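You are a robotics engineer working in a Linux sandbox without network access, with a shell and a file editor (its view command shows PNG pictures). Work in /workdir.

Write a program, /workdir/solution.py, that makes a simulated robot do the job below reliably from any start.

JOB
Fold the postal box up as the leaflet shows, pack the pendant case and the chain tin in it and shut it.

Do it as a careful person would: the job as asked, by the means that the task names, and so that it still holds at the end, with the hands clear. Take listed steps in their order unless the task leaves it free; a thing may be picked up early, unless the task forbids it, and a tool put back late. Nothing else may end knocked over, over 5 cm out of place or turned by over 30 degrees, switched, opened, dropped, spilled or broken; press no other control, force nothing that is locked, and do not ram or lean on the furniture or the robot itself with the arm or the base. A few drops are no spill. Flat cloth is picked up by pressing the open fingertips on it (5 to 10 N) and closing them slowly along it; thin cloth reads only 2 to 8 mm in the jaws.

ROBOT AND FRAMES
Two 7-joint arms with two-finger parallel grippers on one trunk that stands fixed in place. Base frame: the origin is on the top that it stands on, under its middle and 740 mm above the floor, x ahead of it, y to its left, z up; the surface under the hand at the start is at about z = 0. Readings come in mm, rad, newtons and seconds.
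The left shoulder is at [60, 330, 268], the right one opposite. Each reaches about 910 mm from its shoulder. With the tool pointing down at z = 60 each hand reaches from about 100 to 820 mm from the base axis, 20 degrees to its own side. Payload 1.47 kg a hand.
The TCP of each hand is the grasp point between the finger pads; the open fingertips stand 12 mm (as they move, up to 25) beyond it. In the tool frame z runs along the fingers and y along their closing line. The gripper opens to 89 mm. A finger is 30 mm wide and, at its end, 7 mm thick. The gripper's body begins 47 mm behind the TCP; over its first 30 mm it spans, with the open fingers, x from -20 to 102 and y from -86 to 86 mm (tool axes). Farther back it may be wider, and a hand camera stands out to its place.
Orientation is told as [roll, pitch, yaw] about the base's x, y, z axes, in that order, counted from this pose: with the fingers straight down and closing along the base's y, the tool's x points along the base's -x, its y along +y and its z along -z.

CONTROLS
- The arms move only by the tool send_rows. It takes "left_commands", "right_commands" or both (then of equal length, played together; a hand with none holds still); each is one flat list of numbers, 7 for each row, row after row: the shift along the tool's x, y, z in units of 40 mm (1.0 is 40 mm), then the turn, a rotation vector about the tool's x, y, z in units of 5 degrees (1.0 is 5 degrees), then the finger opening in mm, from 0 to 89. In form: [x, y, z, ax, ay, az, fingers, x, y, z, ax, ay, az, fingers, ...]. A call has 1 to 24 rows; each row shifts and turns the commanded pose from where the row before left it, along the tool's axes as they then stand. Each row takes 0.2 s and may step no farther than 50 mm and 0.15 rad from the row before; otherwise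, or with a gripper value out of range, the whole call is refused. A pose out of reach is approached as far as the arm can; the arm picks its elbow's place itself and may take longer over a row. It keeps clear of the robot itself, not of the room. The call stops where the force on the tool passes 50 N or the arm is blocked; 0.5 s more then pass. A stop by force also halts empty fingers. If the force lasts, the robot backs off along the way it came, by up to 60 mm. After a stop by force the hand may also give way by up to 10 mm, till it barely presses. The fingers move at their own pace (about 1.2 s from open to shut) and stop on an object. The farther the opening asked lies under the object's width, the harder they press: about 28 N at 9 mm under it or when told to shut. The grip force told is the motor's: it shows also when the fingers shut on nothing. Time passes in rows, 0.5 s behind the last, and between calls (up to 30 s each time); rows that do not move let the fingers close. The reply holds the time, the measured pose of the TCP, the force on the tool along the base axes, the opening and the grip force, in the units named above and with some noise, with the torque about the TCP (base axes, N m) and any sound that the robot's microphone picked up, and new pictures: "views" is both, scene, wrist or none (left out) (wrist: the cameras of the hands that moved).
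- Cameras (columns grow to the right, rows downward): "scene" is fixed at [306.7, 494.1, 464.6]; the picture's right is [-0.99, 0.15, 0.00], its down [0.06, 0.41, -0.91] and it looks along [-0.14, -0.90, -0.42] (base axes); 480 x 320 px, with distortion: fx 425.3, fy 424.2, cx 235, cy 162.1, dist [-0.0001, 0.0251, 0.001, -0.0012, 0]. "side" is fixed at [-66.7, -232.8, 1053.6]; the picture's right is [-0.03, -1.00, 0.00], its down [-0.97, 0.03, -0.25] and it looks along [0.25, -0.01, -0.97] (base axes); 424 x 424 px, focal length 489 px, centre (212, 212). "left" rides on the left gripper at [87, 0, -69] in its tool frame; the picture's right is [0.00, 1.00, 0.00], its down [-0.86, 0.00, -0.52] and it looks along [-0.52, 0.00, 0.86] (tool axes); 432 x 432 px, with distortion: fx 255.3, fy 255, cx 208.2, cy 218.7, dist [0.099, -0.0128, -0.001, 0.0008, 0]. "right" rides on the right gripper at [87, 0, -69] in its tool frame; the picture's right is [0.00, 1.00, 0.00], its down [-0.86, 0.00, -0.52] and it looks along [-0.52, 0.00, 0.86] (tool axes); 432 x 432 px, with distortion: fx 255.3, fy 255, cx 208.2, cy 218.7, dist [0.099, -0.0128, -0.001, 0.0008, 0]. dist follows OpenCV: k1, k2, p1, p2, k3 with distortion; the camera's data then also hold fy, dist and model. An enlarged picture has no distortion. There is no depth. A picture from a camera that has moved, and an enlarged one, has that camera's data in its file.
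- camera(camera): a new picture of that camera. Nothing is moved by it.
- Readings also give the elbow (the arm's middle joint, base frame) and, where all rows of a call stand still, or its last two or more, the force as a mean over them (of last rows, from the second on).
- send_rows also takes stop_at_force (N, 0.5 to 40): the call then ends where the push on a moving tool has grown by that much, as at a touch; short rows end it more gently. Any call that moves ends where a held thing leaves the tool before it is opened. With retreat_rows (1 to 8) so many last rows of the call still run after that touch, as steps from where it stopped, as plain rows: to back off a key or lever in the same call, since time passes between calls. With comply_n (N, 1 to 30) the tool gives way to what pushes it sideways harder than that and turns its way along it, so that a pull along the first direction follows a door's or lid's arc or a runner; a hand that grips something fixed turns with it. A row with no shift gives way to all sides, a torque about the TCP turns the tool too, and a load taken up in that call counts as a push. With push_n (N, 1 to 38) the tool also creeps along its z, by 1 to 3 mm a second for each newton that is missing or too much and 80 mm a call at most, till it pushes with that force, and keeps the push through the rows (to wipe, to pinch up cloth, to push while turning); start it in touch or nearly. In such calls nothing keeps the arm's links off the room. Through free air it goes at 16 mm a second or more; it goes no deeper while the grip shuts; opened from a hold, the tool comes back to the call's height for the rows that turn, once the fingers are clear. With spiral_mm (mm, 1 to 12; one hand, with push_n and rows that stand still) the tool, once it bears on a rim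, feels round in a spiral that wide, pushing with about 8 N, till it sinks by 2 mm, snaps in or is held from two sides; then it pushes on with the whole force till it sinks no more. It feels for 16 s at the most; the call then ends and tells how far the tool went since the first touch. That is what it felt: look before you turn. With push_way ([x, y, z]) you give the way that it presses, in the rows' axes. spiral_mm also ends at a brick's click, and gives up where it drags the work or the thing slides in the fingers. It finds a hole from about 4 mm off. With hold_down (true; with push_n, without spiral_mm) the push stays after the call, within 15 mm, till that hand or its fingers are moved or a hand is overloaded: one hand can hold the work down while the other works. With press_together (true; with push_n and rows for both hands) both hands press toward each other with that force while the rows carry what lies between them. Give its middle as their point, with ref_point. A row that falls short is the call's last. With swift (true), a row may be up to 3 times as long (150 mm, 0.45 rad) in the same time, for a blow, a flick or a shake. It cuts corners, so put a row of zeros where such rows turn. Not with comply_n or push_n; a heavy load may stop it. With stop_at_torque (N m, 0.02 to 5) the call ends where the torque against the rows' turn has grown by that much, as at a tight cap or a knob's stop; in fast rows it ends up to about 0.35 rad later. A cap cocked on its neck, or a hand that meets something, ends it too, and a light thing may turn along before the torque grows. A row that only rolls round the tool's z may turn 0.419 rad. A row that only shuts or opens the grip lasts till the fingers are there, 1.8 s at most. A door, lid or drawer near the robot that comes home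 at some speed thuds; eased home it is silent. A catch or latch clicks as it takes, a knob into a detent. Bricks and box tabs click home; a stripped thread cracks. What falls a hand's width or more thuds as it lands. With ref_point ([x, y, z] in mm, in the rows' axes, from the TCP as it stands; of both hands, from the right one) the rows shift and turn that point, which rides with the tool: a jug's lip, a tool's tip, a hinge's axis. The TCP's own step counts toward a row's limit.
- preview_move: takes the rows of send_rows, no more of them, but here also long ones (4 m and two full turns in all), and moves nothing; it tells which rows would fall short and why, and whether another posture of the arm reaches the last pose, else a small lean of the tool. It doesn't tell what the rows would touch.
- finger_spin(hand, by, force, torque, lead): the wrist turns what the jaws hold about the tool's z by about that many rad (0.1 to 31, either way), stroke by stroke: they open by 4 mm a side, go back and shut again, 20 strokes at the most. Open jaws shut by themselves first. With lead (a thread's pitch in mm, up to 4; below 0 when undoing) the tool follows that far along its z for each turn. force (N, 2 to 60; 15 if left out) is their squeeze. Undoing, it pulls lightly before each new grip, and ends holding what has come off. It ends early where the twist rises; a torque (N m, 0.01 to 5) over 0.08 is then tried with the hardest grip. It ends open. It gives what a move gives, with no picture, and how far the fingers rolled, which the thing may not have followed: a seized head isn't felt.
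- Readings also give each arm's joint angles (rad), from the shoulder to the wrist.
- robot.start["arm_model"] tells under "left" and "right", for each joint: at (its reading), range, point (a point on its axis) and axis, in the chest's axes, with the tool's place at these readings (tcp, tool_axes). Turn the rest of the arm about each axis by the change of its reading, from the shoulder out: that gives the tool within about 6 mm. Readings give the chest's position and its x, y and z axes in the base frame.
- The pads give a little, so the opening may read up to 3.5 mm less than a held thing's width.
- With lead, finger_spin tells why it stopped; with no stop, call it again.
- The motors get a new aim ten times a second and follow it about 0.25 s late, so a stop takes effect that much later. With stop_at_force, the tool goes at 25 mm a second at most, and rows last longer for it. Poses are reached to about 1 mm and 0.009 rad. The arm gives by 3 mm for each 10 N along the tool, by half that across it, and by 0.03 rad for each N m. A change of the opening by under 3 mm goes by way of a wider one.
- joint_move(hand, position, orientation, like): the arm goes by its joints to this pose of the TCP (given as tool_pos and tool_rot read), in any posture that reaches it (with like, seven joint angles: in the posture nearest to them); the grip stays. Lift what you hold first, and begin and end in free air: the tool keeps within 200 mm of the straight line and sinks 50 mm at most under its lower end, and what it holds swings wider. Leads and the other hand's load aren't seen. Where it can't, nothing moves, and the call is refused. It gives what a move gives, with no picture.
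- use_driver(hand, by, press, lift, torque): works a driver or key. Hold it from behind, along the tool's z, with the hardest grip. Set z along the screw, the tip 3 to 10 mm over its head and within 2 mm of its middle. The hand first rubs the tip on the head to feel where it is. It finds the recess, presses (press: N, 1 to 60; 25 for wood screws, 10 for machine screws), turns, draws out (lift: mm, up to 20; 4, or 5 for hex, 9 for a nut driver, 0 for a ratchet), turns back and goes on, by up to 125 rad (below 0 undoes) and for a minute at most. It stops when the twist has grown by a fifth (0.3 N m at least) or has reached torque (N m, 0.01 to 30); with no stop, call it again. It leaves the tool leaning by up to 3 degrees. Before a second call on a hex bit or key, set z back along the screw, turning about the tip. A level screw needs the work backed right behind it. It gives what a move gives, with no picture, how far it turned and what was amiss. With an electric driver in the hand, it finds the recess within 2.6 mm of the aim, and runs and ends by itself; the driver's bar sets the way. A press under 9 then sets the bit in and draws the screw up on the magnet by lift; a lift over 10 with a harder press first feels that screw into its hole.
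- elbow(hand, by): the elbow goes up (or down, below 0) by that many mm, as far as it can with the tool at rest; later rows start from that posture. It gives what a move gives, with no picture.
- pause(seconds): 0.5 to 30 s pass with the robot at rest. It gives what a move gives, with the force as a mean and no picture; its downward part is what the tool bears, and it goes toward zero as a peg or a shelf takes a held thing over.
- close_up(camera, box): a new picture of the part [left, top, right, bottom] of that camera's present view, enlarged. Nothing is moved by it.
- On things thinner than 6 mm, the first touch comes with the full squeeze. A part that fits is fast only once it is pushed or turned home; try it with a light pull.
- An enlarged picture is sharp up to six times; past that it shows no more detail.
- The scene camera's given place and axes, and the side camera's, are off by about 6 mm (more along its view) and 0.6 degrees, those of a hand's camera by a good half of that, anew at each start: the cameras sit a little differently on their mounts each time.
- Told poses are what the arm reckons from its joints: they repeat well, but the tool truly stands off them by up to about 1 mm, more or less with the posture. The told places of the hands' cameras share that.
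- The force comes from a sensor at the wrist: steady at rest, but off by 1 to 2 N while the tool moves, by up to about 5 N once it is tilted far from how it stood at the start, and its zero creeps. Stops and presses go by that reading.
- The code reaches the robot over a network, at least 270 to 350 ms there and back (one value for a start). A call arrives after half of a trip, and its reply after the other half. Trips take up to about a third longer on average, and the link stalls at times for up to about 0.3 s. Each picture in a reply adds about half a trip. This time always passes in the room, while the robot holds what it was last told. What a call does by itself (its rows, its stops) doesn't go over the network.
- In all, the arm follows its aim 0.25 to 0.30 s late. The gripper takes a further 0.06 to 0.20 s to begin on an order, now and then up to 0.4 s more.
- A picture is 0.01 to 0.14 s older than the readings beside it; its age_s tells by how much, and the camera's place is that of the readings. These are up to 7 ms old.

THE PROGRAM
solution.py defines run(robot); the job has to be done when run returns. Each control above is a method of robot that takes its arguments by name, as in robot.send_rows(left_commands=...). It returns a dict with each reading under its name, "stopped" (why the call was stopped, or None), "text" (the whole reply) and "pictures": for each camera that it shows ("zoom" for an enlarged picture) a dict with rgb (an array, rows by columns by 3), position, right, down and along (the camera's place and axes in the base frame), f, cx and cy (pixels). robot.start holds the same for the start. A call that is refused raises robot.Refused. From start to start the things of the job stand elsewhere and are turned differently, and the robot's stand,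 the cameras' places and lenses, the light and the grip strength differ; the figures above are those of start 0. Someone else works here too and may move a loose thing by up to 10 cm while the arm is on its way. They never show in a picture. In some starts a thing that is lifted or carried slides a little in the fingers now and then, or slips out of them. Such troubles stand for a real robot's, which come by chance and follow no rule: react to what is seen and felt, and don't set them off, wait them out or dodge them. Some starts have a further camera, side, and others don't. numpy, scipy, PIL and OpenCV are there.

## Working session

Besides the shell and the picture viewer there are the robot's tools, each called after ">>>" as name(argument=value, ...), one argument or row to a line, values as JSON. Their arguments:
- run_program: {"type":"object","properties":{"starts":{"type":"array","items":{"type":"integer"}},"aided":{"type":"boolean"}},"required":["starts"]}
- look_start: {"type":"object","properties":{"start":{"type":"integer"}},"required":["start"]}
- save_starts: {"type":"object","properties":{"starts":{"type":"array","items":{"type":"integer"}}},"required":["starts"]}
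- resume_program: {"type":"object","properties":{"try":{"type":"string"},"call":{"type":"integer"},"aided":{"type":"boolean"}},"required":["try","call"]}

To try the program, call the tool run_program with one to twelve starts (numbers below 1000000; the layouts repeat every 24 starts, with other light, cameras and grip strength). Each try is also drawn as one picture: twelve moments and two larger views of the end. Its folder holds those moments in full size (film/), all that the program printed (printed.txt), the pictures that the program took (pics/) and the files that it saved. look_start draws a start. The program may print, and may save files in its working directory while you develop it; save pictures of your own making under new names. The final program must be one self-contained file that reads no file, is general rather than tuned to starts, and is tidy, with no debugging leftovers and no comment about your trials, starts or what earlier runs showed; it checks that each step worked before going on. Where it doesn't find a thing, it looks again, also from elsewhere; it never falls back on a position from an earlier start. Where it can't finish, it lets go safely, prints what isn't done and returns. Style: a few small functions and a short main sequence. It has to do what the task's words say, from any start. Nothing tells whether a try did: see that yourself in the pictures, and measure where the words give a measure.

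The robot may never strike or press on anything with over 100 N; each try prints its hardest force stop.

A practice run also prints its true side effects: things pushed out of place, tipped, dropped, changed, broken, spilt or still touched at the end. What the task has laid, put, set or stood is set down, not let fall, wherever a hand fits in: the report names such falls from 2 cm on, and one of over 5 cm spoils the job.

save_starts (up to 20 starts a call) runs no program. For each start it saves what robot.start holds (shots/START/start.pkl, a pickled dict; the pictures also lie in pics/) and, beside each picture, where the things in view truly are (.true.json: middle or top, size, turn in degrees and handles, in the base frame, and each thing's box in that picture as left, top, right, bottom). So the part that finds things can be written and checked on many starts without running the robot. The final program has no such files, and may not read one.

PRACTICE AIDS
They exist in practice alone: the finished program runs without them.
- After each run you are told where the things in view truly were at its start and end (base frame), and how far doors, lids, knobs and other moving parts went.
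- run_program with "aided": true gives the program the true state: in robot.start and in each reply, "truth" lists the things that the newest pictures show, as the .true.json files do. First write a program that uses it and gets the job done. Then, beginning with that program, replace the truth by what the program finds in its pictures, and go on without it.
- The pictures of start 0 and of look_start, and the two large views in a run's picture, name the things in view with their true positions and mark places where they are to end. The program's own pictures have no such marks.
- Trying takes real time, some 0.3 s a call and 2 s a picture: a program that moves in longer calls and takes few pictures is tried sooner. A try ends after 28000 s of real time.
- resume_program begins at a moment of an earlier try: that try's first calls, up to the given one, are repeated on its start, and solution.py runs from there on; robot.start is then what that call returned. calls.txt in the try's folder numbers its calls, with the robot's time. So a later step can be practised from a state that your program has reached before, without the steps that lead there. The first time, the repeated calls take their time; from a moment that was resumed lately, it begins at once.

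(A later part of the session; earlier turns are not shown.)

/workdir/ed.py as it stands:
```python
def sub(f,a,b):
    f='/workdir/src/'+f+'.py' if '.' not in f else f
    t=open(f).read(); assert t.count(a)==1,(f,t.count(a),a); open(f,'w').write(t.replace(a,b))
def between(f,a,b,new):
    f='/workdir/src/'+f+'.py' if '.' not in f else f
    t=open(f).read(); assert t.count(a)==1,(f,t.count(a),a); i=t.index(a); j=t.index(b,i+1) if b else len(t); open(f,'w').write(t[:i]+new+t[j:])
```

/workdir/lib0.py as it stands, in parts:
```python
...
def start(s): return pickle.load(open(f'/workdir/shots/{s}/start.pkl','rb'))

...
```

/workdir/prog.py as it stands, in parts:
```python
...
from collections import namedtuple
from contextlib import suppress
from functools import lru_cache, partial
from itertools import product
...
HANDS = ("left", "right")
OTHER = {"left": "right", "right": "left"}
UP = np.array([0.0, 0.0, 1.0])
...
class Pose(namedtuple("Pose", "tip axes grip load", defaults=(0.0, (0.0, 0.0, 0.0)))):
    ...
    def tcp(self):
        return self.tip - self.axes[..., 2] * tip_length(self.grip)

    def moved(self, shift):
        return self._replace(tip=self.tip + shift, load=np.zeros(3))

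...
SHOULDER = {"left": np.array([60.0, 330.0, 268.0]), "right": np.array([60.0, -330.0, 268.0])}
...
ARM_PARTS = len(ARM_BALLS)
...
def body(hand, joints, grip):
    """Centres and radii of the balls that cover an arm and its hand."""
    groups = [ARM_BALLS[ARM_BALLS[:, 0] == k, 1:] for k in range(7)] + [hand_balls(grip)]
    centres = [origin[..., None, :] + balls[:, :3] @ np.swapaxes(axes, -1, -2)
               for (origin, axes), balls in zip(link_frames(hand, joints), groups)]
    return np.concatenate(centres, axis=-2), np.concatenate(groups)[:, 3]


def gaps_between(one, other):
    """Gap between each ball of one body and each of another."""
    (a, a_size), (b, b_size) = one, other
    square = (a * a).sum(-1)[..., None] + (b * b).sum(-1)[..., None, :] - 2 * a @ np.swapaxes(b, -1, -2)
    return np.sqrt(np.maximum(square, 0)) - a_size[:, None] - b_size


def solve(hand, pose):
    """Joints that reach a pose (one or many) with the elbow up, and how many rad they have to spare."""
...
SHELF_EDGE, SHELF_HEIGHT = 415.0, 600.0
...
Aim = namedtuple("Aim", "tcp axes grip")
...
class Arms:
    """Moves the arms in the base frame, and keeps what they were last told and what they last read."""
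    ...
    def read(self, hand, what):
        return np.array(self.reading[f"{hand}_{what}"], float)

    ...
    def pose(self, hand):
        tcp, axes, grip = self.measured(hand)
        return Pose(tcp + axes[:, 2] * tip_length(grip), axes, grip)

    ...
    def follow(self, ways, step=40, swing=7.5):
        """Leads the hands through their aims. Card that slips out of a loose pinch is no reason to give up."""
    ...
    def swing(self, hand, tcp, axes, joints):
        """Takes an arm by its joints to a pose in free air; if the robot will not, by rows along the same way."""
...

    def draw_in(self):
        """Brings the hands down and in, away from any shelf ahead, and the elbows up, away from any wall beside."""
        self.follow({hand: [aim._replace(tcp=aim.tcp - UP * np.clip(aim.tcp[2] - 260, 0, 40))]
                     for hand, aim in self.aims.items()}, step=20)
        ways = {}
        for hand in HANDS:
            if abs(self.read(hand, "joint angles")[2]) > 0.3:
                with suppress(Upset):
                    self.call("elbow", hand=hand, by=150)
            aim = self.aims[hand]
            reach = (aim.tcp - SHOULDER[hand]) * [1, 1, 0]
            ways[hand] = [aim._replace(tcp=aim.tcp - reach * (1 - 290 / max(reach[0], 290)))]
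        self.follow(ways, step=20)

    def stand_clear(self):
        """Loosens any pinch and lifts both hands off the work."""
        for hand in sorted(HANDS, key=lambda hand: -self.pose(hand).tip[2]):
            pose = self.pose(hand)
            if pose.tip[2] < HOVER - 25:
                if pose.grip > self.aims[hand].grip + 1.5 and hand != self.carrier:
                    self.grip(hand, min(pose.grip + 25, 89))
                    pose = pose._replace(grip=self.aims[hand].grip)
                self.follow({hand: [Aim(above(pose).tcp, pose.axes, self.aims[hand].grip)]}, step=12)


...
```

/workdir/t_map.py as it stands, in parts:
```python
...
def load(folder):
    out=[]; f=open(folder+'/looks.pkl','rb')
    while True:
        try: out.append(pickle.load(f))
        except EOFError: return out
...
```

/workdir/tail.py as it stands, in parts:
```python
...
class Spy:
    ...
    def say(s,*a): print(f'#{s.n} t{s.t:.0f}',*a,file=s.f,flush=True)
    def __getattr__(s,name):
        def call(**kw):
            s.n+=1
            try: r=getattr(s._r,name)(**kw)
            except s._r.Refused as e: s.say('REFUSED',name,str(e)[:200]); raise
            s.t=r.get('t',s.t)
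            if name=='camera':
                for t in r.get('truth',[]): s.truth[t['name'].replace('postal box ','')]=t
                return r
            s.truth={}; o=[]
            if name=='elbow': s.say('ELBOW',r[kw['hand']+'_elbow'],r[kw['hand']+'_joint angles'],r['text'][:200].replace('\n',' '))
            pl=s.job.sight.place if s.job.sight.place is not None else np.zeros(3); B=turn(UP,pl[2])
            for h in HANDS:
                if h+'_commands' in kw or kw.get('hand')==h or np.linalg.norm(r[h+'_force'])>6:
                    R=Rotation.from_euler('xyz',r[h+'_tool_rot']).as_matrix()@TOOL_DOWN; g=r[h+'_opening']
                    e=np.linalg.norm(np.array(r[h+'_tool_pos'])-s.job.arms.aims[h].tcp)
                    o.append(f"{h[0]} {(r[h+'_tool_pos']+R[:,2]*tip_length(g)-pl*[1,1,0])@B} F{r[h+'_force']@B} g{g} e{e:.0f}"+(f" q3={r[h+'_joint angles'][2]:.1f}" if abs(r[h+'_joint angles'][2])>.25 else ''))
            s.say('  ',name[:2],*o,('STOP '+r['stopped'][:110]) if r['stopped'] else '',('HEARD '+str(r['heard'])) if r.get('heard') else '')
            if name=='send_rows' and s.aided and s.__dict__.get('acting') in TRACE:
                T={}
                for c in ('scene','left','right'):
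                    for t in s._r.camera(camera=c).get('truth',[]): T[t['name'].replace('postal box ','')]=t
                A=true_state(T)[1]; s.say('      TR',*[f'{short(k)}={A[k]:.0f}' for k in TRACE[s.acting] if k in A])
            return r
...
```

```bash
cd /workdir && for n in 175 100 12 7; do echo == $n; head -14 runs/054_start$n/log.txt | cut -c1-300; done
```

```text
== 175
#1 t1    se l [384.  260.  260.4] F[0.2 0.1 0.4] g88.8 e1 q3=-0.7 r [ 437.7 -151.   226.5] F[-0.1  0.  -0.1] g88.8 e0 q3=-0.9  
#2 t3 ELBOW [-20.8, 393.9, 546.9] [0.532, -0.522, -0.262, 2.381, -0.136, 1.269, -2.796] t: 2.9 left_tool_pos: [383.5, 259.5, 272.6] left_tool_rot: [0.0, 0.0, 0.002] left_force: [0.0, 0.1, 0.0] left_wrist_torque: [-0.01, 0.0, 0.0] left_opening: 88.8 left_grasp_force: 0.1 left_joint angles
#2 t3    el l [383.5 259.5 260.1] F[0.  0.1 0. ] g88.8 e1 q3=-0.3  
#3 t4 ELBOW [81.9, -371.0, 561.8] [1.22, -0.239, -0.723, 2.196, -0.175, 1.133, -2.555] t: 4.3 left_tool_pos: [383.6, 259.6, 273.0] left_tool_rot: [0.0, -0.002, 0.002] left_force: [-0.1, 0.2, 0.4] left_wrist_torque: [-0.01, -0.01, 0.0] left_opening: 88.8 left_grasp_force: 0.0 left_joint 
#3 t4    el r [ 437.7 -151.   226.5] F[-0.2 -0.1 -0.1] g88.8 e0 q3=-0.7  
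#4 t7    se l [350.3 267.6 259.3] F[0.2 0.  0. ] g88.8 e1 r [ 376.3 -179.4  225.7] F[-0.2  0.1  0.2] g88.8 e29 q3=-0.5 STOP stopped in row 5 (right hand): the arm was blocked (forearm on something outside); the commanded pose is now t 
#5 t8    se l [350.1 267.4 247.2] F[-0.2  0.2  0.1] g88.8 e0 r [ 376.3 -179.3  225.8] F[-0.1  0.   0.2] g88.8 e0 q3=-0.5  
#6 t9 ELBOW [17.2, -396.9, 555.0] [0.798, -0.435, -0.311, 2.412, -0.147, 1.15, -2.569] t: 9.4 left_tool_pos: [350.1, 267.4, 259.8] left_tool_rot: [0.0, -0.002, 0.002] left_force: [0.2, 0.0, 0.2] left_wrist_torque: [0.01, 0.03, 0.01] left_opening: 88.8 left_grasp_force: 0.1 left_joint an
#6 t9    el r [ 376.3 -179.3  225.6] F[-0.2 -0.1  0.1] g88.8 e0 q3=-0.3  
#7 t11    se l [350.1 267.4 247.2] F[0. 0. 0.] g88.8 e0 r [ 349.4 -192.4  226.1] F[ 0.  -0.2 -0.1] g88.8 e1 q3=-0.3  
#8 t13    jo r [ 309.7 -230.6  318.5] F[ 0.1  0.  -0.3] g88.8 e108  
#9 t16    jo l [310.  230.1 318.1] F[-0.2  0.   0.1] g88.8 e89  
#12 t20    jo r [ 309.9 -229.9  318. ] F[ 0.1  0.  -0.1] g88.8 e0  
#13 t23    jo l [310.2 229.8 317.6] F[ 0.2 -0.1  0.2] g88.8 e0  
== 100
#1 t1    se l [499.7 357.7 225.5] F[-0.2  0.   0. ] g88.7 e0 q3=1.9 r [385.8 -68.6 277.9] F[-0.2 -0.1  0.4] g88.7 e0  
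#2 t3 ELBOW [82.1, 405.0, 554.9] [-1.943, 0.284, 1.976, 2.115, -0.284, 1.155, -2.974] t: 2.8 left_tool_pos: [499.8, 357.7, 238.4] left_tool_rot: [0.0, 0.0, 0.002] left_force: [0.1, -0.1, -0.1] left_wrist_torque: [0.02, 0.01, 0.0] left_opening: 88.7 left_grasp_force: 0.0 left_joint angl
#2 t3    el l [499.8 357.7 225.9] F[ 0.1 -0.1 -0.1] g88.7 e0 q3=2.0  
#3 t5    se l [349.5 348.3 225.9] F[-0.1  0.   0. ] g88.7 e1 q3=2.5 r [350.1 -97.8 277.5] F[ 0.   0.3 -0.2] g88.7 e0  
#4 t8    jo r [ 309.9 -230.2  317.6] F[ 0.1  0.  -0.3] g88.7 e144  
#5 t12    jo l [310.2 230.1 318.2] F[0.  0.3 0. ] g88.7 e155  
#8 t16    jo r [ 309.9 -229.8  317.6] F[ 0.2  0.  -0.4] g88.7 e0  
#9 t19    jo l [310.3 230.  317.8] F[-0.2 -0.1  0. ] g88.7 e0  
#12 t23    jo r [ 309.7 -229.8  317.7] F[0.  0.3 0. ] g88.7 e0  
#13 t26    jo l [310.2 230.1 318.3] F[ 0.1 -0.2  0.1] g88.7 e0  
#15 t26 LOOK 6 ok [170.3 145.8 -87. ] err [ 0.5 -1.4 -0. ] agree 406 78 
#15 t26 SPOT ('pendant case', array([212., -76.,  69.]), [214.0, -80.0, 19.0], 68.0) ('chain tin', array([ 300., -120.,    0.]), [301.0, -115.0, 18.0], 68.0) last [ 300. -120.    0.]
#15 t26 SNAP ['right side', 'left side']
#18 t26 END [171.6 146.3 -87. ] {'left wing': 0.0, 'left back ear': 0.0, 'back wall': -0.0, 'lid': 0.0, 'left side': -0.0, 'flap': 0.0, 'right wing': 0.0, 'right back ear': 0.0, 'right side': -0.0, 'left front ear': -0.0}
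== 12
#1 t1    se l [360.  290.6 282.4] F[0.1 0.1 0.1] g89.0 e0 q3=-0.8 r [381.3 -90.3 282.5] F[ 0.4  0.3 -0.1] g89.0 e1  
#2 t3 ELBOW [-58.0, 375.0, 537.0] [0.307, -0.614, -0.134, 2.391, -0.08, 1.363, -2.927] t: 3.1 left_tool_pos: [359.9, 290.6, 294.6] left_tool_rot: [0.0, 0.002, 0.0] left_force: [-0.1, -0.1, 0.0] left_wrist_torque: [0.02, -0.01, 0.0] left_opening: 89.0 left_grasp_force: 0.0 left_joint ang
#2 t3    el l [359.9 290.6 282.2] F[-0.1 -0.1  0. ] g89.0 e0  
#3 t4    se l [349.9 291.8 282.1] F[0.1 0.1 0.1] g89.0 e0 r [ 350.1 -113.   281.4] F[ 0.   0.3 -0.3] g89.0 e1  
#4 t7    jo r [ 309.9 -230.4  318. ] F[ 0.1 -0.1 -0.3] g89.0 e129  
#5 t10    jo l [310.1 229.6 318. ] F[ 0.1 -0.2 -0.1] g89.0 e82  
#8 t14    jo r [ 310.1 -230.1  318. ] F[0.  0.3 0.1] g89.0 e0  
#9 t16    jo l [310.1 230.  318.2] F[-0.1 -0.1 -0.2] g89.0 e0  
#12 t20    jo r [ 310.2 -229.9  317.8] F[0.2 0.  0. ] g89.0 e0  
#13 t23    jo l [310.  229.9 317.9] F[-0.1  0.1  0. ] g89.0 e0  
#15 t23 LOOK 6 ok [134.2 172.8 -98.2] err [-0.7  2.1  0.4] agree 342 58 
#15 t23 SPOT ('pendant case', array([ 244., -144.,    9.]), [241.0, -149.0, 19.0], -75.0) ('chain tin', array([ 156., -168.,    0.]), [150.0, -173.0, 18.0], -75.0) last [ 156. -168.    0.]
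#15 t23 SNAP ['right side', 'left side']
#18 t23 END [132.  172.4 -98.6] {'left wing': 0.0, 'left back ear': 0.0, 'lid': 0.0, 'back wall': -0.0, 'flap': 0.0, 'left side': -0.0, 'right wing': 0.0, 'right back ear': 0.0, 'right side': -0.0, 'front wall': -0.0}
== 7
#1 t1    se l [541.5 309.6 230.2] F[-0.1 -0.1  0. ] g88.8 e0 q3=-1.4 r [ 450.6 -104.2  247.8] F[ 0.  -0.1  0.2] g88.8 e0  
#2 t2 ELBOW [128.0, 390.9, 551.1] [1.803, -0.243, -1.662, 1.953, -0.258, 1.178, -2.902] t: 2.5 left_tool_pos: [541.6, 309.5, 242.6] left_tool_rot: [-0.003, 0.0, 0.0] left_force: [0.2, 0.0, 0.2] left_wrist_torque: [-0.02, 0.01, 0.0] left_opening: 88.8 left_grasp_force: 0.0 left_joint angl
#2 t2    el l [541.6 309.5 230.1] F[0.2 0.  0.2] g88.8 e0 q3=-1.7  
#3 t5    se l [349.6 317.1 230.2] F[ 0.1  0.  -0.2] g88.8 e1 q3=-0.7 r [ 349.7 -162.8  247.4] F[ 0.1  0.  -0.1] g88.8 e0  
#4 t8    jo r [ 309.8 -230.2  318.1] F[ 0.  -0.1  0. ] g88.8 e106  
#5 t11    jo l [310.3 230.  317.9] F[-0.2  0.1  0. ] g88.8 e130  
#8 t14    jo r [ 309.9 -229.5  317.7] F[-0.1 -0.2  0.2] g88.8 e1  
#9 t17    jo l [310.  229.6 317.5] F[ 0.   0.  -0.3] g88.8 e1  
#12 t21    jo r [ 309.9 -229.7  317.4] F[ 0.1 -0.2  0.1] g88.8 e1  
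#13 t23    jo l [310.1 229.4 317.8] F[ 0.   0.  -0.2] g88.8 e1  
#15 t23 LOOK 6 ok [184.4 138.7 -53.8] err [-0.5 -2.1 -0.2] agree 605 25 
#15 t23 SPOT ('pendant case', array([ 180., -196.,    9.]), [184.0, -195.0, 19.0], -168.0) ('chain tin', array([ 160., -104.,    0.]), [163.0, -103.0, 18.0], -168.0) last [ 160. -104.    0.]
#15 t23 SNAP ['right side', 'left side']
#18 t23 END [186.4 139.5 -53.6] {'lid': 0.0, 'back wall': -0.0, 'right wing': 0.0, 'left wing': 0.0, 'flap': 0.0, 'right back ear': 0.0, 'left back ear': 0.0, 'right side': -0.0, 'left side': -0.0, 'front wall': -0.0}
```

View /workdir/runs/054_start175/film.png

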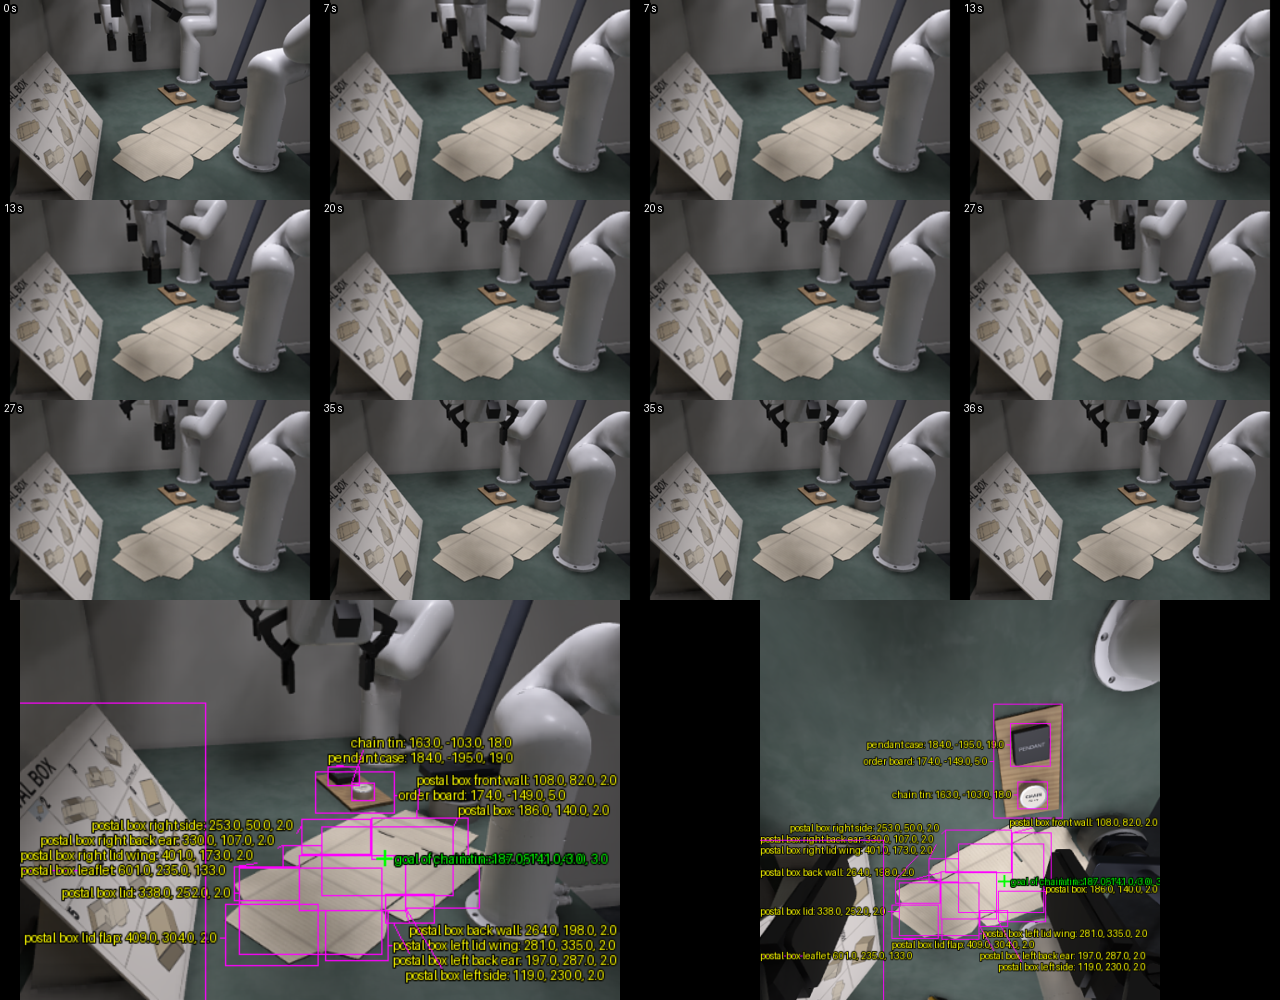

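```bash
cd /workdir && cat > t_di.py <<'E'
import pickle,glob
from prog import *
np.set_printoptions(precision=1,suppress=True,linewidth=200)
def shelf(B): 
    c,r=B; return (np.hypot(np.maximum(SHELF_EDGE-c[...,0],0),np.maximum(SHELF_HEIGHT-c[...,2],0))-r).min()
for f in sorted(glob.glob('shots/*/start.pkl'),key=lambda f:int(f.split('/')[1])):
    s=pickle.load(open(f,'rb')); R=type('R',(),dict(start=s)); A=Arms(R); o=[]
    Q={h:A.read(h,'joint angles') for h in HANDS}
    for h in sorted(HANDS,key=lambda h:A.pose(h).tip[1]*np.sign(SHOULDER[h][1]))[::-1]:
        p=A.pose(h); lower=-UP*np.clip(p.tcp[2]-260,0,40); reach=(p.tcp-SHOULDER[h])*[1,1,0]
        g=p.moved(lower-reach*(1-290/max(reach[0],290))); q=solve(h,g)[0]
        B=body(h,np.linspace(Q[h],q,30),89); B0=body(h,Q[h],89); Bo=body(OTHER[h],Q[OTHER[h]],89)
        out=lambda B:(B[0][...,:ARM_PARTS,1]*np.sign(SHOULDER[h][1])+B[1][:ARM_PARTS]).max()
        o.append(f"{h[0]} q3 {Q[h][2]:4.1f} dq7 {q[6]-Q[h][6]:4.1f} shelf {shelf(B0):4.0f}>{shelf(B):4.0f} out {out(B0):.0f}>{out(B):.0f} arms {gaps_between(B0,Bo).min():.0f}>{gaps_between(B,Bo).min():.0f} low {(B[0][...,2]-B[1]).min():.0f}")
        Q[h]=q
    print(f.split('/')[1].rjust(3),*o,sep=' | ')
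E
OMP_NUM_THREADS=1 python3 t_di.py; cat o_dry.txt
```

```text
  0 | r q3 -0.1 dq7 -0.0 shelf  261> 258 out 774>775 arms 249>249 low 209 | l q3  0.1 dq7 -0.0 shelf  -14> -14 out 429>429 arms 251>251 low 209
  1 | l q3  0.5 dq7  0.3 shelf   -5>  -5 out 493>493 arms 321>321 low 209 | r q3  0.4 dq7 -0.1 shelf   32>  29 out 443>458 arms 323>314 low 209
  2 | l q3 -0.0 dq7 -0.0 shelf  260> 258 out 775>775 arms 317>316 low 209 | r q3  0.2 dq7 -0.0 shelf  -31> -31 out 437>446 arms 316>311 low 209
  3 | l q3 -0.8 dq7 -0.2 shelf    9>   9 out 483>495 arms 171>169 low 209 | r q3 -0.4 dq7 -0.2 shelf    6>   6 out 490>490 arms 198>198 low 209
  4 | l q3 -0.7 dq7 -0.5 shelf    5>   5 out 591>591 arms 174>174 low 209 | r q3  0.4 dq7 -0.0 shelf   31>  31 out 445>463 arms 194>192 low 209
  5 | l q3 -0.4 dq7 -0.2 shelf   19>  19 out 520>520 arms 188>180 low 209 | r q3 -0.9 dq7 -0.3 shelf   73>  64 out 498>505 arms 180>178 low 209
  6 | l q3 -0.5 dq7 -0.3 shelf   11>  11 out 552>552 arms 222>218 low 209 | r q3 -0.2 dq7 -0.1 shelf   27>  27 out 453>458 arms 220>220 low 209
  7 | l q3 -1.4 dq7 -0.6 shelf   56> -13 out 585>595 arms 253>253 low 209 | r q3  0.0 dq7  0.0 shelf   37>  37 out 439>465 arms 265>265 low 209
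  8 | l q3 -0.8 dq7 -0.3 shelf  -19> -19 out 514>515 arms 230>228 low 209 | r q3 -0.4 dq7 -0.2 shelf   15>  15 out 501>501 arms 239>239 low 209
  9 | r q3 -0.9 dq7 -0.3 shelf   24>  19 out 532>533 arms 170>170 low 209 | l q3 -0.2 dq7 -0.0 shelf   40>  40 out 438>466 arms 212>212 low 209
 10 | l q3  0.6 dq7  0.2 shelf   58>  55 out 520>520 arms 264>264 low 209 | r q3  0.2 dq7 -0.0 shelf   15>  15 out 438>444 arms 280>280 low 209
 11 | l q3 -0.3 dq7 -0.1 shelf   42>  42 out 488>488 arms 202>202 low 209 | r q3 -0.2 dq7 -0.0 shelf   48>  46 out 433>466 arms 226>226 low 209
 12 | l q3 -0.7 dq7 -0.7 shelf   14>  14 out 625>625 arms 206>205 low 209 | r q3 -0.1 dq7 -0.0 shelf   -6>  -6 out 442>457 arms 212>212 low 209
 13 | l q3 -0.0 dq7 -0.0 shelf  260> 257 out 774>775 arms 221>221 low 209 | r q3  0.1 dq7 -0.0 shelf    9>   9 out 426>426 arms 222>222 low 209
 14 | r q3  0.8 dq7  0.2 shelf   56>  50 out 433>445 arms 224>223 low 209 | l q3  0.2 dq7 -0.0 shelf   -2>  -2 out 439>452 arms 235>235 low 209
 15 | r q3 -0.8 dq7 -0.5 shelf   15>  15 out 576>576 arms 191>191 low 209 | l q3  0.0 dq7  0.0 shelf   61>  59 out 440>465 arms 212>212 low 209
 16 | l q3 -0.4 dq7 -0.2 shelf   23>  23 out 522>522 arms 173>169 low 209 | r q3 -0.9 dq7 -0.2 shelf   46>  39 out 493>502 arms 169>169 low 209
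 17 | r q3 -0.8 dq7 -0.4 shelf   -1>  -3 out 534>534 arms 108>108 low 209 | l q3 -0.2 dq7 -0.0 shelf   -4>  -4 out 441>456 arms 142>142 low 209
 18 | l q3 -0.3 dq7 -0.2 shelf    8>   8 out 496>496 arms 214>214 low 209 | r q3 -0.1 dq7 -0.0 shelf   22>  22 out 435>466 arms 229>229 low 209
 19 | r q3 -0.0 dq7 -0.0 shelf  179> 179 out 754>755 arms 282>282 low 209 | l q3  0.1 dq7 -0.0 shelf   54>  54 out 434>438 arms 283>281 low 209
 20 | r q3 -1.0 dq7  5.8 shelf   53>  28 out 579>579 arms 304>288 low 209 | l q3 -0.2 dq7 -0.0 shelf   56>  54 out 435>466 arms 313>313 low 209
 21 | l q3 -1.0 dq7 -0.4 shelf   39>  21 out 549>549 arms 267>267 low 209 | r q3 -0.9 dq7 -0.2 shelf   62>  59 out 465>485 arms 288>288 low 209
 22 | l q3 -0.7 dq7 -0.5 shelf   23>  23 out 594>594 arms 186>186 low 209 | r q3 -0.1 dq7 -0.0 shelf   -3>  -3 out 444>457 arms 201>201 low 209
 23 | l q3 -0.3 dq7 -0.1 shelf   21>  21 out 469>472 arms 186>186 low 209 | r q3 -0.4 dq7 -0.2 shelf   15>  15 out 504>504 arms 209>208 low 209
 49 | l q3  0.6 dq7  0.4 shelf    3>   3 out 423>446 arms 164>164 low 209 | r q3  0.1 dq7 -0.0 shelf  -25> -25 out 435>444 arms 187>187 low 209
 73 | l q3 -0.8 dq7  5.8 shelf   -7> -12 out 569>569 arms 227>212 low 209 | r q3  0.4 dq7 -0.1 shelf    1>   1 out 444>458 arms 251>248 low 209
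 97 | l q3  0.3 dq7  0.1 shelf   50>  48 out 460>460 arms 256>256 low 209 | r q3  0.4 dq7 -0.1 shelf   49>  49 out 444>455 arms 271>270 low 209
100 | l q3  1.9 dq7  5.6 shelf   68>  68 out 619>619 arms 286>194 low 82 | r q3  0.0 dq7  0.0 shelf   -6>  -6 out 438>452 arms 258>258 low 209
101 | l q3 -0.3 dq7 -0.1 shelf   57>  57 out 471>473 arms 216>216 low 209 | r q3 -0.9 dq7 -0.3 shelf   36>  30 out 515>518 arms 246>246 low 209
102 | l q3 -0.8 dq7 -0.6 shelf   19>  18 out 603>603 arms 158>158 low 209 | r q3 -0.1 dq7 -0.0 shelf   13>  13 out 437>453 arms 174>174 low 209
103 | l q3 -0.7 dq7 -0.5 shelf   -6>  -6 out 579>579 arms 274>274 low 209 | r q3 -0.9 dq7 -0.3 shelf   64>  55 out 498>505 arms 275>275 low 209
104 | r q3 -0.8 dq7 -0.4 shelf    0>  -1 out 554>554 arms 232>232 low 209 | l q3 -0.3 dq7 -0.1 shelf   62>  59 out 453>466 arms 254>254 low 209
105 | l q3 -0.3 dq7 -0.1 shelf   38>  38 out 457>467 arms 184>184 low 209 | r q3 -0.9 dq7 -0.3 shelf   59>  49 out 511>514 arms 225>225 low 209
106 | l q3  0.8 dq7  0.2 shelf   57>  52 out 548>548 arms 205>205 low 209 | r q3  0.1 dq7 -0.0 shelf   27>  25 out 430>433 arms 232>232 low 209
107 | l q3 -0.3 dq7 -0.1 shelf   35>  35 out 479>479 arms 228>228 low 209 | r q3 -0.4 dq7 -0.2 shelf   20>  20 out 523>523 arms 243>237 low 209
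108 | l q3  0.8 dq7  0.3 shelf   17>  17 out 425>446 arms 236>236 low 209 | r q3  0.1 dq7  0.0 shelf   -6>  -6 out 438>447 arms 254>254 low 209
109 | l q3 -0.0 dq7 -0.0 shelf  259> 258 out 774>774 arms 271>271 low 209 | r q3  0.1 dq7 -0.0 shelf   35>  31 out 431>436 arms 271>271 low 209
110 | r q3 -0.7 dq7 -0.5 shelf   -0>  -0 out 591>591 arms 161>161 low 209 | l q3 -0.0 dq7 -0.0 shelf    7>   7 out 437>450 arms 170>170 low 209
111 | r q3 -0.9 dq7 -0.3 shelf   59>  47 out 528>528 arms 201>201 low 209 | l q3 -0.3 dq7 -0.1 shelf    7>   7 out 457>468 arms 240>240 low 209
112 | l q3 -0.3 dq7 -0.1 shelf   25>  25 out 488>488 arms 237>237 low 209 | r q3 -0.9 dq7 -0.3 shelf   18>  15 out 517>520 arms 260>260 low 209
113 | r q3 -0.8 dq7 -0.4 shelf   32>  26 out 557>557 arms 182>182 low 209 | l q3 -0.4 dq7 -0.2 shelf   12>  12 out 492>492 arms 202>202 low 209
114 | l q3 -0.3 dq7 -0.1 shelf   -4>  -4 out 481>481 arms 200>200 low 209 | r q3 -0.4 dq7 -0.1 shelf   46>  45 out 437>468 arms 223>223 low 209
115 | r q3 -0.1 dq7 -0.0 shelf  174> 174 out 754>754 arms 293>293 low 209 | l q3  0.2 dq7 -0.0 shelf   49>  49 out 438>440 arms 294>292 low 209
121 | l q3  0.3 dq7  0.1 shelf   41>  41 out 552>552 arms 293>293 low 209 | r q3  0.2 dq7 -0.0 shelf   43>  42 out 437>441 arms 293>293 low 209
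175 | l q3 -0.7 dq7 -0.5 shelf    8>   8 out 576>576 arms 252>252 low 209 | r q3 -0.9 dq7 -0.2 shelf   68>  61 out 482>495 arms 260>260 low 209
```

```bash
cd /workdir && cat > e1.py <<'E'
from ed import *
between('7_drive','    def draw_in(self):','    def stand_clear','''    def draw_in(self):
        """Brings the hands down and in, away from any shelf ahead; by the joints if they can, lest an elbow swing out."""
        self.follow({hand: [aim._replace(tcp=aim.tcp - UP * np.clip(aim.tcp[2] - 260, 0, 40))]
                     for hand, aim in self.aims.items()}, step=20)
        for hand in HANDS:
            reach = (self.aims[hand].tcp - SHOULDER[hand]) * [1, 1, 0]
            goal = self.pose(hand).moved(reach * (290 / max(reach[0], 290) - 1))
            joints = solve(hand, goal)[0]
            if abs(joints - self.read(hand, "joint angles")).max() < 1.3:
                self.swing(hand, goal.tcp, goal.axes, joints)
            else:
                self.follow({hand: [Aim(goal.tcp, goal.axes, goal.grip)]}, step=20)

''')
sub('1_arm','from contextlib import suppress\n','')
sub('tail.py','''            if name=='elbow': s.say('ELBOW',r[kw['hand']+'_elbow'],r[kw['hand']+'_joint angles'],r['text'][:200].replace('\\n',' '))
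''','')
E
python3 e1.py && python3 build.py tail.py; cat o_dry.txt; cat build.py
```

```text
22: cpu 158 sim 889 calls 480 rs:r@[168. 151. -90.] Sr ls:r@[248. 91. -0.] rfe:r rbe:l Sr lbe:r@[208. 191. 120.] lfe:l fw:l Sl iw:l@[307. 371. 188.] Sl bw:r@[228. 412. 195.] Sl Sr lw:l@[166. 132. 270.] Lr rw:r Lr Sr f:l@[287. -28. 352.] Lr l:l le:l
   tight {('reach', 'rows'): (-24, '')}
"""concatenates src/[0-9]*.py into OUT (default final.py); dev tail optional"""
import glob,sys
def text(): return '\n\n'.join(open(f).read().rstrip('\n')+'\n' for f in sorted(glob.glob('/workdir/src/[0-9]*.py')))
if __name__=='__main__':
    open('/workdir/prog.py','w').write(text())
    if len(sys.argv)>1:
        t=text()
        if sys.argv[1]!='final': t+='\n\n'+open('/workdir/'+sys.argv[1]).read()
        open('/workdir/solution.py','w').write(t)
```

>>> run_program(
  starts=[175,103,13],
  aided=true,
)

```text
start 175: the program ran to its end; ended at 31 s after 18 calls; force stops 0; side effects: none; picture: runs/055_start175/film.png
truly, at the start (base frame, mm): postal box middle [186.0, 140.0, 2.0], turned -54.0 degrees; pendant case middle [184.0, -195.0, 19.0], turned -168.0 degrees; postal box inside top [187.0, 141.0, 3.0], turned -54.0 degrees; chain tin middle [163.0, -103.0, 18.0], turned -168.0 degrees; postal box leaflet middle [601.0, 235.0, 133.0], turned -94.0 degrees; postal box lid middle [338.0, 252.0, 2.0], turned to 0.0 degrees (shut 90.0, open 0.0); postal box lid flap middle [409.0, 304.0, 2.0], turned to 0.0 degrees (shut 90.0, open 0.0); postal box right lid wing middle [401.0, 173.0, 2.0], turned to 0.0 degrees (shut 90.0, open 0.0); postal box left lid wing middle [281.0, 335.0, 2.0], turned to 0.0 degrees (shut 90.0, open 0.0); postal box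 back wall middle [264.0, 198.0, 2.0], turned to -0.0 degrees (shut 90.0, open 0.0); postal box right back ear middle [330.0, 107.0, 2.0], turned to 0.0 degrees (shut 90.0, open 0.0); order board middle [174.0, -149.0, 5.0], turned -168.0 degrees; postal box right side middle [253.0, 50.0, 2.0], turned to -0.0 degrees (shut 90.0, open 0.0); postal box left back ear middle [197.0, 287.0, 2.0], turned to 0.0 degrees (shut 90.0, open 0.0); postal box right front ear middle [174.0, -8.0, 2.0], turned to -0.0 degrees (shut 90.0, open 0.0); postal box left side middle [119.0, 230.0, 2.0], turned to -0.0 degrees (shut 90.0, open 0.0)
truly, at the end (base frame, mm): postal box middle [186.0, 140.0, 2.0], turned -54.0 degrees; pendant case middle [184.0, -195.0, 19.0], turned -168.0 degrees; postal box inside top [187.0, 141.0, 3.0], turned -54.0 degrees; chain tin middle [163.0, -103.0, 18.0], turned -168.0 degrees; postal box lid middle [338.0, 252.0, 2.0], turned to 0.0 degrees (shut 90.0, open 0.0); postal box back wall middle [264.0, 198.0, 2.0], turned to -0.0 degrees (shut 90.0, open 0.0); postal box right lid wing middle [401.0, 173.0, 2.0], turned to 0.0 degrees (shut 90.0, open 0.0); postal box left lid wing middle [281.0, 335.0, 2.0], turned to 0.0 degrees (shut 90.0, open 0.0); postal box right back ear middle [330.0, 107.0, 2.0], turned to 0.0 degrees (shut 90.0, open 0.0); postal box lid flap middle [409.0, 304.0, 2.0], turned to 0.0 degrees (shut 90.0, open 0.0); postal box left back ear middle [197.0, 287.0, 2.0], turned to 0.0 degrees (shut 90.0, open 0.0); order board middle [174.0, -149.0, 5.0], turned -168.0 degrees; postal box leaflet middle [601.0, 235.0, 133.0], turned -94.0 degrees; postal box right side middle [253.0, 50.0, 2.0], turned to -0.0 degrees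 (shut 90.0, open 0.0); postal box left side middle [119.0, 230.0, 2.0], turned to -0.0 degrees (shut 90.0, open 0.0); postal box front wall middle [108.0, 82.0, 2.0], turned to -0.0 degrees (shut 90.0, open 0.0)
truly, parts that move: postal box lid turns from 90 (shut) to 0 (open) degrees: 0 at the start, 0 to 0 on the way, 0 at the end; postal box lid flap turns from 90 (shut) to 0 (open) degrees: 0 at the start, 0 to 0 on the way, 0 at the end; postal box right lid wing turns from 90 (shut) to 0 (open) degrees: 0 at the start, 0 to 0 on the way, 0 at the end; postal box left lid wing turns from 90 (shut) to 0 (open) degrees: 0 at the start, 0 to 0 on the way, 0 at the end; postal box back wall turns from 90 (shut) to 0 (open) degrees: -0 at the start, -0 to -0 on the way, -0 at the end; postal box right back ear turns from 90 (shut) to 0 (open) degrees: 0 at the start, 0 to 0 on the way, 0 at the end; postal box right side turns from 90 (shut) to 0 (open) degrees: -0 at the start, -0 to -0 on the way, -0 at the end; postal box left back ear turns from 90 (shut) to 0 (open) degrees: 0 at the start, 0 to 0 on the way, 0 at the end
giving up, dev stop; not done: right side, left side, right front ear, right back ear, left front ear, left back ear, front wall, inner wall, back wall, right wing, left wing, flap, pendant case, chain tin, lid, lid's edge

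start 103: the program ran to its end; ended at 32 s after 18 calls; force stops 0; side effects: none; picture: runs/055_start103/film.png
truly, at the start (base frame, mm): postal box middle [186.0, 140.0, 2.0], turned -54.0 degrees; pendant case middle [184.0, -195.0, 19.0], turned -168.0 degrees; postal box inside top [187.0, 141.0, 3.0], turned -54.0 degrees; chain tin middle [163.0, -103.0, 18.0], turned -168.0 degrees; postal box leaflet middle [601.0, 235.0, 133.0], turned -94.0 degrees; postal box lid middle [338.0, 252.0, 2.0], turned to 0.0 degrees (shut 90.0, open 0.0); postal box lid flap middle [409.0, 304.0, 2.0], turned to 0.0 degrees (shut 90.0, open 0.0); order board middle [174.0, -149.0, 5.0], turned -168.0 degrees; postal box right lid wing middle [401.0, 173.0, 2.0], turned to 0.0 degrees (shut 90.0, open 0.0); postal box left lid wing middle [281.0, 335.0, 2.0], turned to 0.0 degrees (shut 90.0, open 0.0); postal box back wall middle [264.0, 198.0, 2.0], turned to -0.0 degrees (shut 90.0, open 0.0); postal box right side middle [253.0, 50.0, 2.0], turned to -0.0 degrees (shut 90.0, open 0.0); postal box right back ear middle [330.0, 107.0, 2.0], turned to 0.0 degrees (shut 90.0, open 0.0); postal box right front ear middle [174.0, -8.0, 2.0], turned to -0.0 degrees (shut 90.0, open 0.0); postal box left back ear middle [197.0, 287.0, 2.0], turned to 0.0 degrees (shut 90.0, open 0.0); postal box left side middle [119.0, 230.0, 2.0], turned to -0.0 degrees (shut 90.0, open 0.0)
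truly, at the end (base frame, mm): postal box middle [186.0, 140.0, 2.0], turned -54.0 degrees; pendant case middle [184.0, -195.0, 19.0], turned -168.0 degrees; postal box inside top [187.0, 141.0, 3.0], turned -54.0 degrees; chain tin middle [163.0, -103.0, 18.0], turned -168.0 degrees; postal box lid middle [338.0, 252.0, 2.0], turned to 0.0 degrees (shut 90.0, open 0.0); postal box back wall middle [264.0, 198.0, 2.0], turned to -0.0 degrees (shut 90.0, open 0.0); postal box right lid wing middle [401.0, 173.0, 2.0], turned to 0.0 degrees (shut 90.0, open 0.0); postal box left lid wing middle [281.0, 335.0, 2.0], turned to 0.0 degrees (shut 90.0, open 0.0); postal box lid flap middle [409.0, 304.0, 2.0], turned to 0.0 degrees (shut 90.0, open 0.0); postal box right back ear middle [330.0, 107.0, 2.0], turned to 0.0 degrees (shut 90.0, open 0.0); postal box left back ear middle [197.0, 287.0, 2.0], turned to 0.0 degrees (shut 90.0, open 0.0); order board middle [174.0, -149.0, 5.0], turned -168.0 degrees; postal box leaflet middle [601.0, 235.0, 133.0], turned -94.0 degrees; postal box right side middle [253.0, 50.0, 2.0], turned to -0.0 degrees (shut 90.0, open 0.0); postal box left side middle [119.0, 230.0, 2.0], turned to -0.0 degrees (shut 90.0, open 0.0); postal box front wall middle [108.0, 82.0, 2.0], turned to -0.0 degrees (shut 90.0, open 0.0)
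truly, parts that move: postal box lid turns from 90 (shut) to 0 (open) degrees: 0 at the start, 0 to 0 on the way, 0 at the end; postal box lid flap turns from 90 (shut) to 0 (open) degrees: 0 at the start, 0 to 0 on the way, 0 at the end; postal box right lid wing turns from 90 (shut) to 0 (open) degrees: 0 at the start, 0 to 0 on the way, 0 at the end; postal box left lid wing turns from 90 (shut) to 0 (open) degrees: 0 at the start, 0 to 0 on the way, 0 at the end; postal box back wall turns from 90 (shut) to 0 (open) degrees: -0 at the start, -0 to -0 on the way, -0 at the end; postal box right side turns from 90 (shut) to 0 (open) degrees: -0 at the start, -0 to -0 on the way, -0 at the end; postal box right back ear turns from 90 (shut) to 0 (open) degrees: 0 at the start, 0 to 0 on the way, 0 at the end; postal box right front ear turns from 90 (shut) to 0 (open) degrees: -0 at the start, -0 to -0 on the way, -0 at the end
giving up, dev stop; not done: right side, left side, right front ear, right back ear, left front ear, left back ear, front wall, inner wall, back wall, right wing, left wing, flap, pendant case, chain tin, lid, lid's edge

start 13: the program ran to its end; ended at 28 s after 18 calls; force stops 0; side effects: none; picture: runs/055_start13/film.png
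truly, at the start (base frame, mm): postal box middle [145.0, 136.0, 2.0], turned 75.0 degrees; pendant case middle [206.0, 528.0, 19.0], turned -36.0 degrees; postal box inside top [143.0, 136.0, 3.0], turned 75.0 degrees; chain tin middle [151.0, 452.0, 18.0], turned -36.0 degrees; postal box inner wall middle [294.0, 96.0, 2.0], turned to -0.0 degrees (shut 90.0, open 0.0); postal box wall top middle [267.0, 103.0, 2.0], turned to -0.0 degrees (shut 90.0, open 0.0); postal box front wall middle [239.0, 111.0, 2.0], turned to -0.0 degrees (shut 90.0, open 0.0); postal box right front ear middle [268.0, 219.0, 2.0], turned to -0.0 degrees (shut 90.0, open 0.0); postal box left front ear middle [210.0, 2.0, 2.0], turned to -0.0 degrees (shut 90.0, open 0.0); postal box right side middle [174.0, 244.0, 2.0], turned to -0.0 degrees (shut 90.0, open 0.0); postal box left side middle [116.0, 27.0, 2.0], turned to -0.0 degrees (shut 90.0, open 0.0); order board middle [179.0, 490.0, 5.0], turned -36.0 degrees
truly, at the end (base frame, mm): postal box middle [145.0, 136.0, 2.0], turned 75.0 degrees; pendant case middle [206.0, 528.0, 19.0], turned -36.0 degrees; postal box inside top [143.0, 136.0, 3.0], turned 75.0 degrees; chain tin middle [151.0, 452.0, 18.0], turned -36.0 degrees; postal box right front ear middle [268.0, 219.0, 2.0], turned to -0.0 degrees (shut 90.0, open 0.0); postal box wall top middle [267.0, 103.0, 2.0], turned to -0.0 degrees (shut 90.0, open 0.0); postal box inner wall middle [294.0, 96.0, 2.0], turned to -0.0 degrees (shut 90.0, open 0.0); postal box right side middle [174.0, 244.0, 2.0], turned to -0.0 degrees (shut 90.0, open 0.0); postal box front wall middle [239.0, 111.0, 2.0], turned to -0.0 degrees (shut 90.0, open 0.0); postal box right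 back ear middle [80.0, 269.0, 2.0], turned to 0.0 degrees (shut 90.0, open 0.0); postal box left front ear middle [210.0, 2.0, 2.0], turned to -0.0 degrees (shut 90.0, open 0.0); postal box back wall middle [51.0, 161.0, 2.0], turned to -0.0 degrees (shut 90.0, open 0.0); postal box left side middle [116.0, 27.0, 2.0], turned to -0.0 degrees (shut 90.0, open 0.0); order board middle [179.0, 490.0, 5.0], turned -36.0 degrees
truly, parts that move: postal box inner wall turns from 90 (shut) to 0 (open) degrees: -0 at the start, -0 to -0 on the way, -0 at the end; postal box wall top turns from 90 (shut) to 0 (open) degrees: -0 at the start, -0 to -0 on the way, -0 at the end; postal box front wall turns from 90 (shut) to 0 (open) degrees: -0 at the start, -0 to -0 on the way, -0 at the end; postal box right front ear turns from 90 (shut) to 0 (open) degrees: -0 at the start, -0 to -0 on the way, -0 at the end; postal box left front ear turns from 90 (shut) to 0 (open) degrees: -0 at the start, -0 to -0 on the way, -0 at the end; postal box right side turns from 90 (shut) to 0 (open) degrees: -0 at the start, -0 to -0 on the way, -0 at the end; postal box left side turns from 90 (shut) to 0 (open) degrees: -0 at the start, -0 to -0 on the way, -0 at the end; postal box back wall turns from 90 (shut) to 0 (open) degrees: -0 at the start, -0 to -0 on the way, -0 at the end
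giving up, dev stop; not done: right side, left side, right front ear, right back ear, left front ear, left back ear, front wall, inner wall, back wall, right wing, left wing, flap, pendant case, chain tin, lid, lid's edge
```

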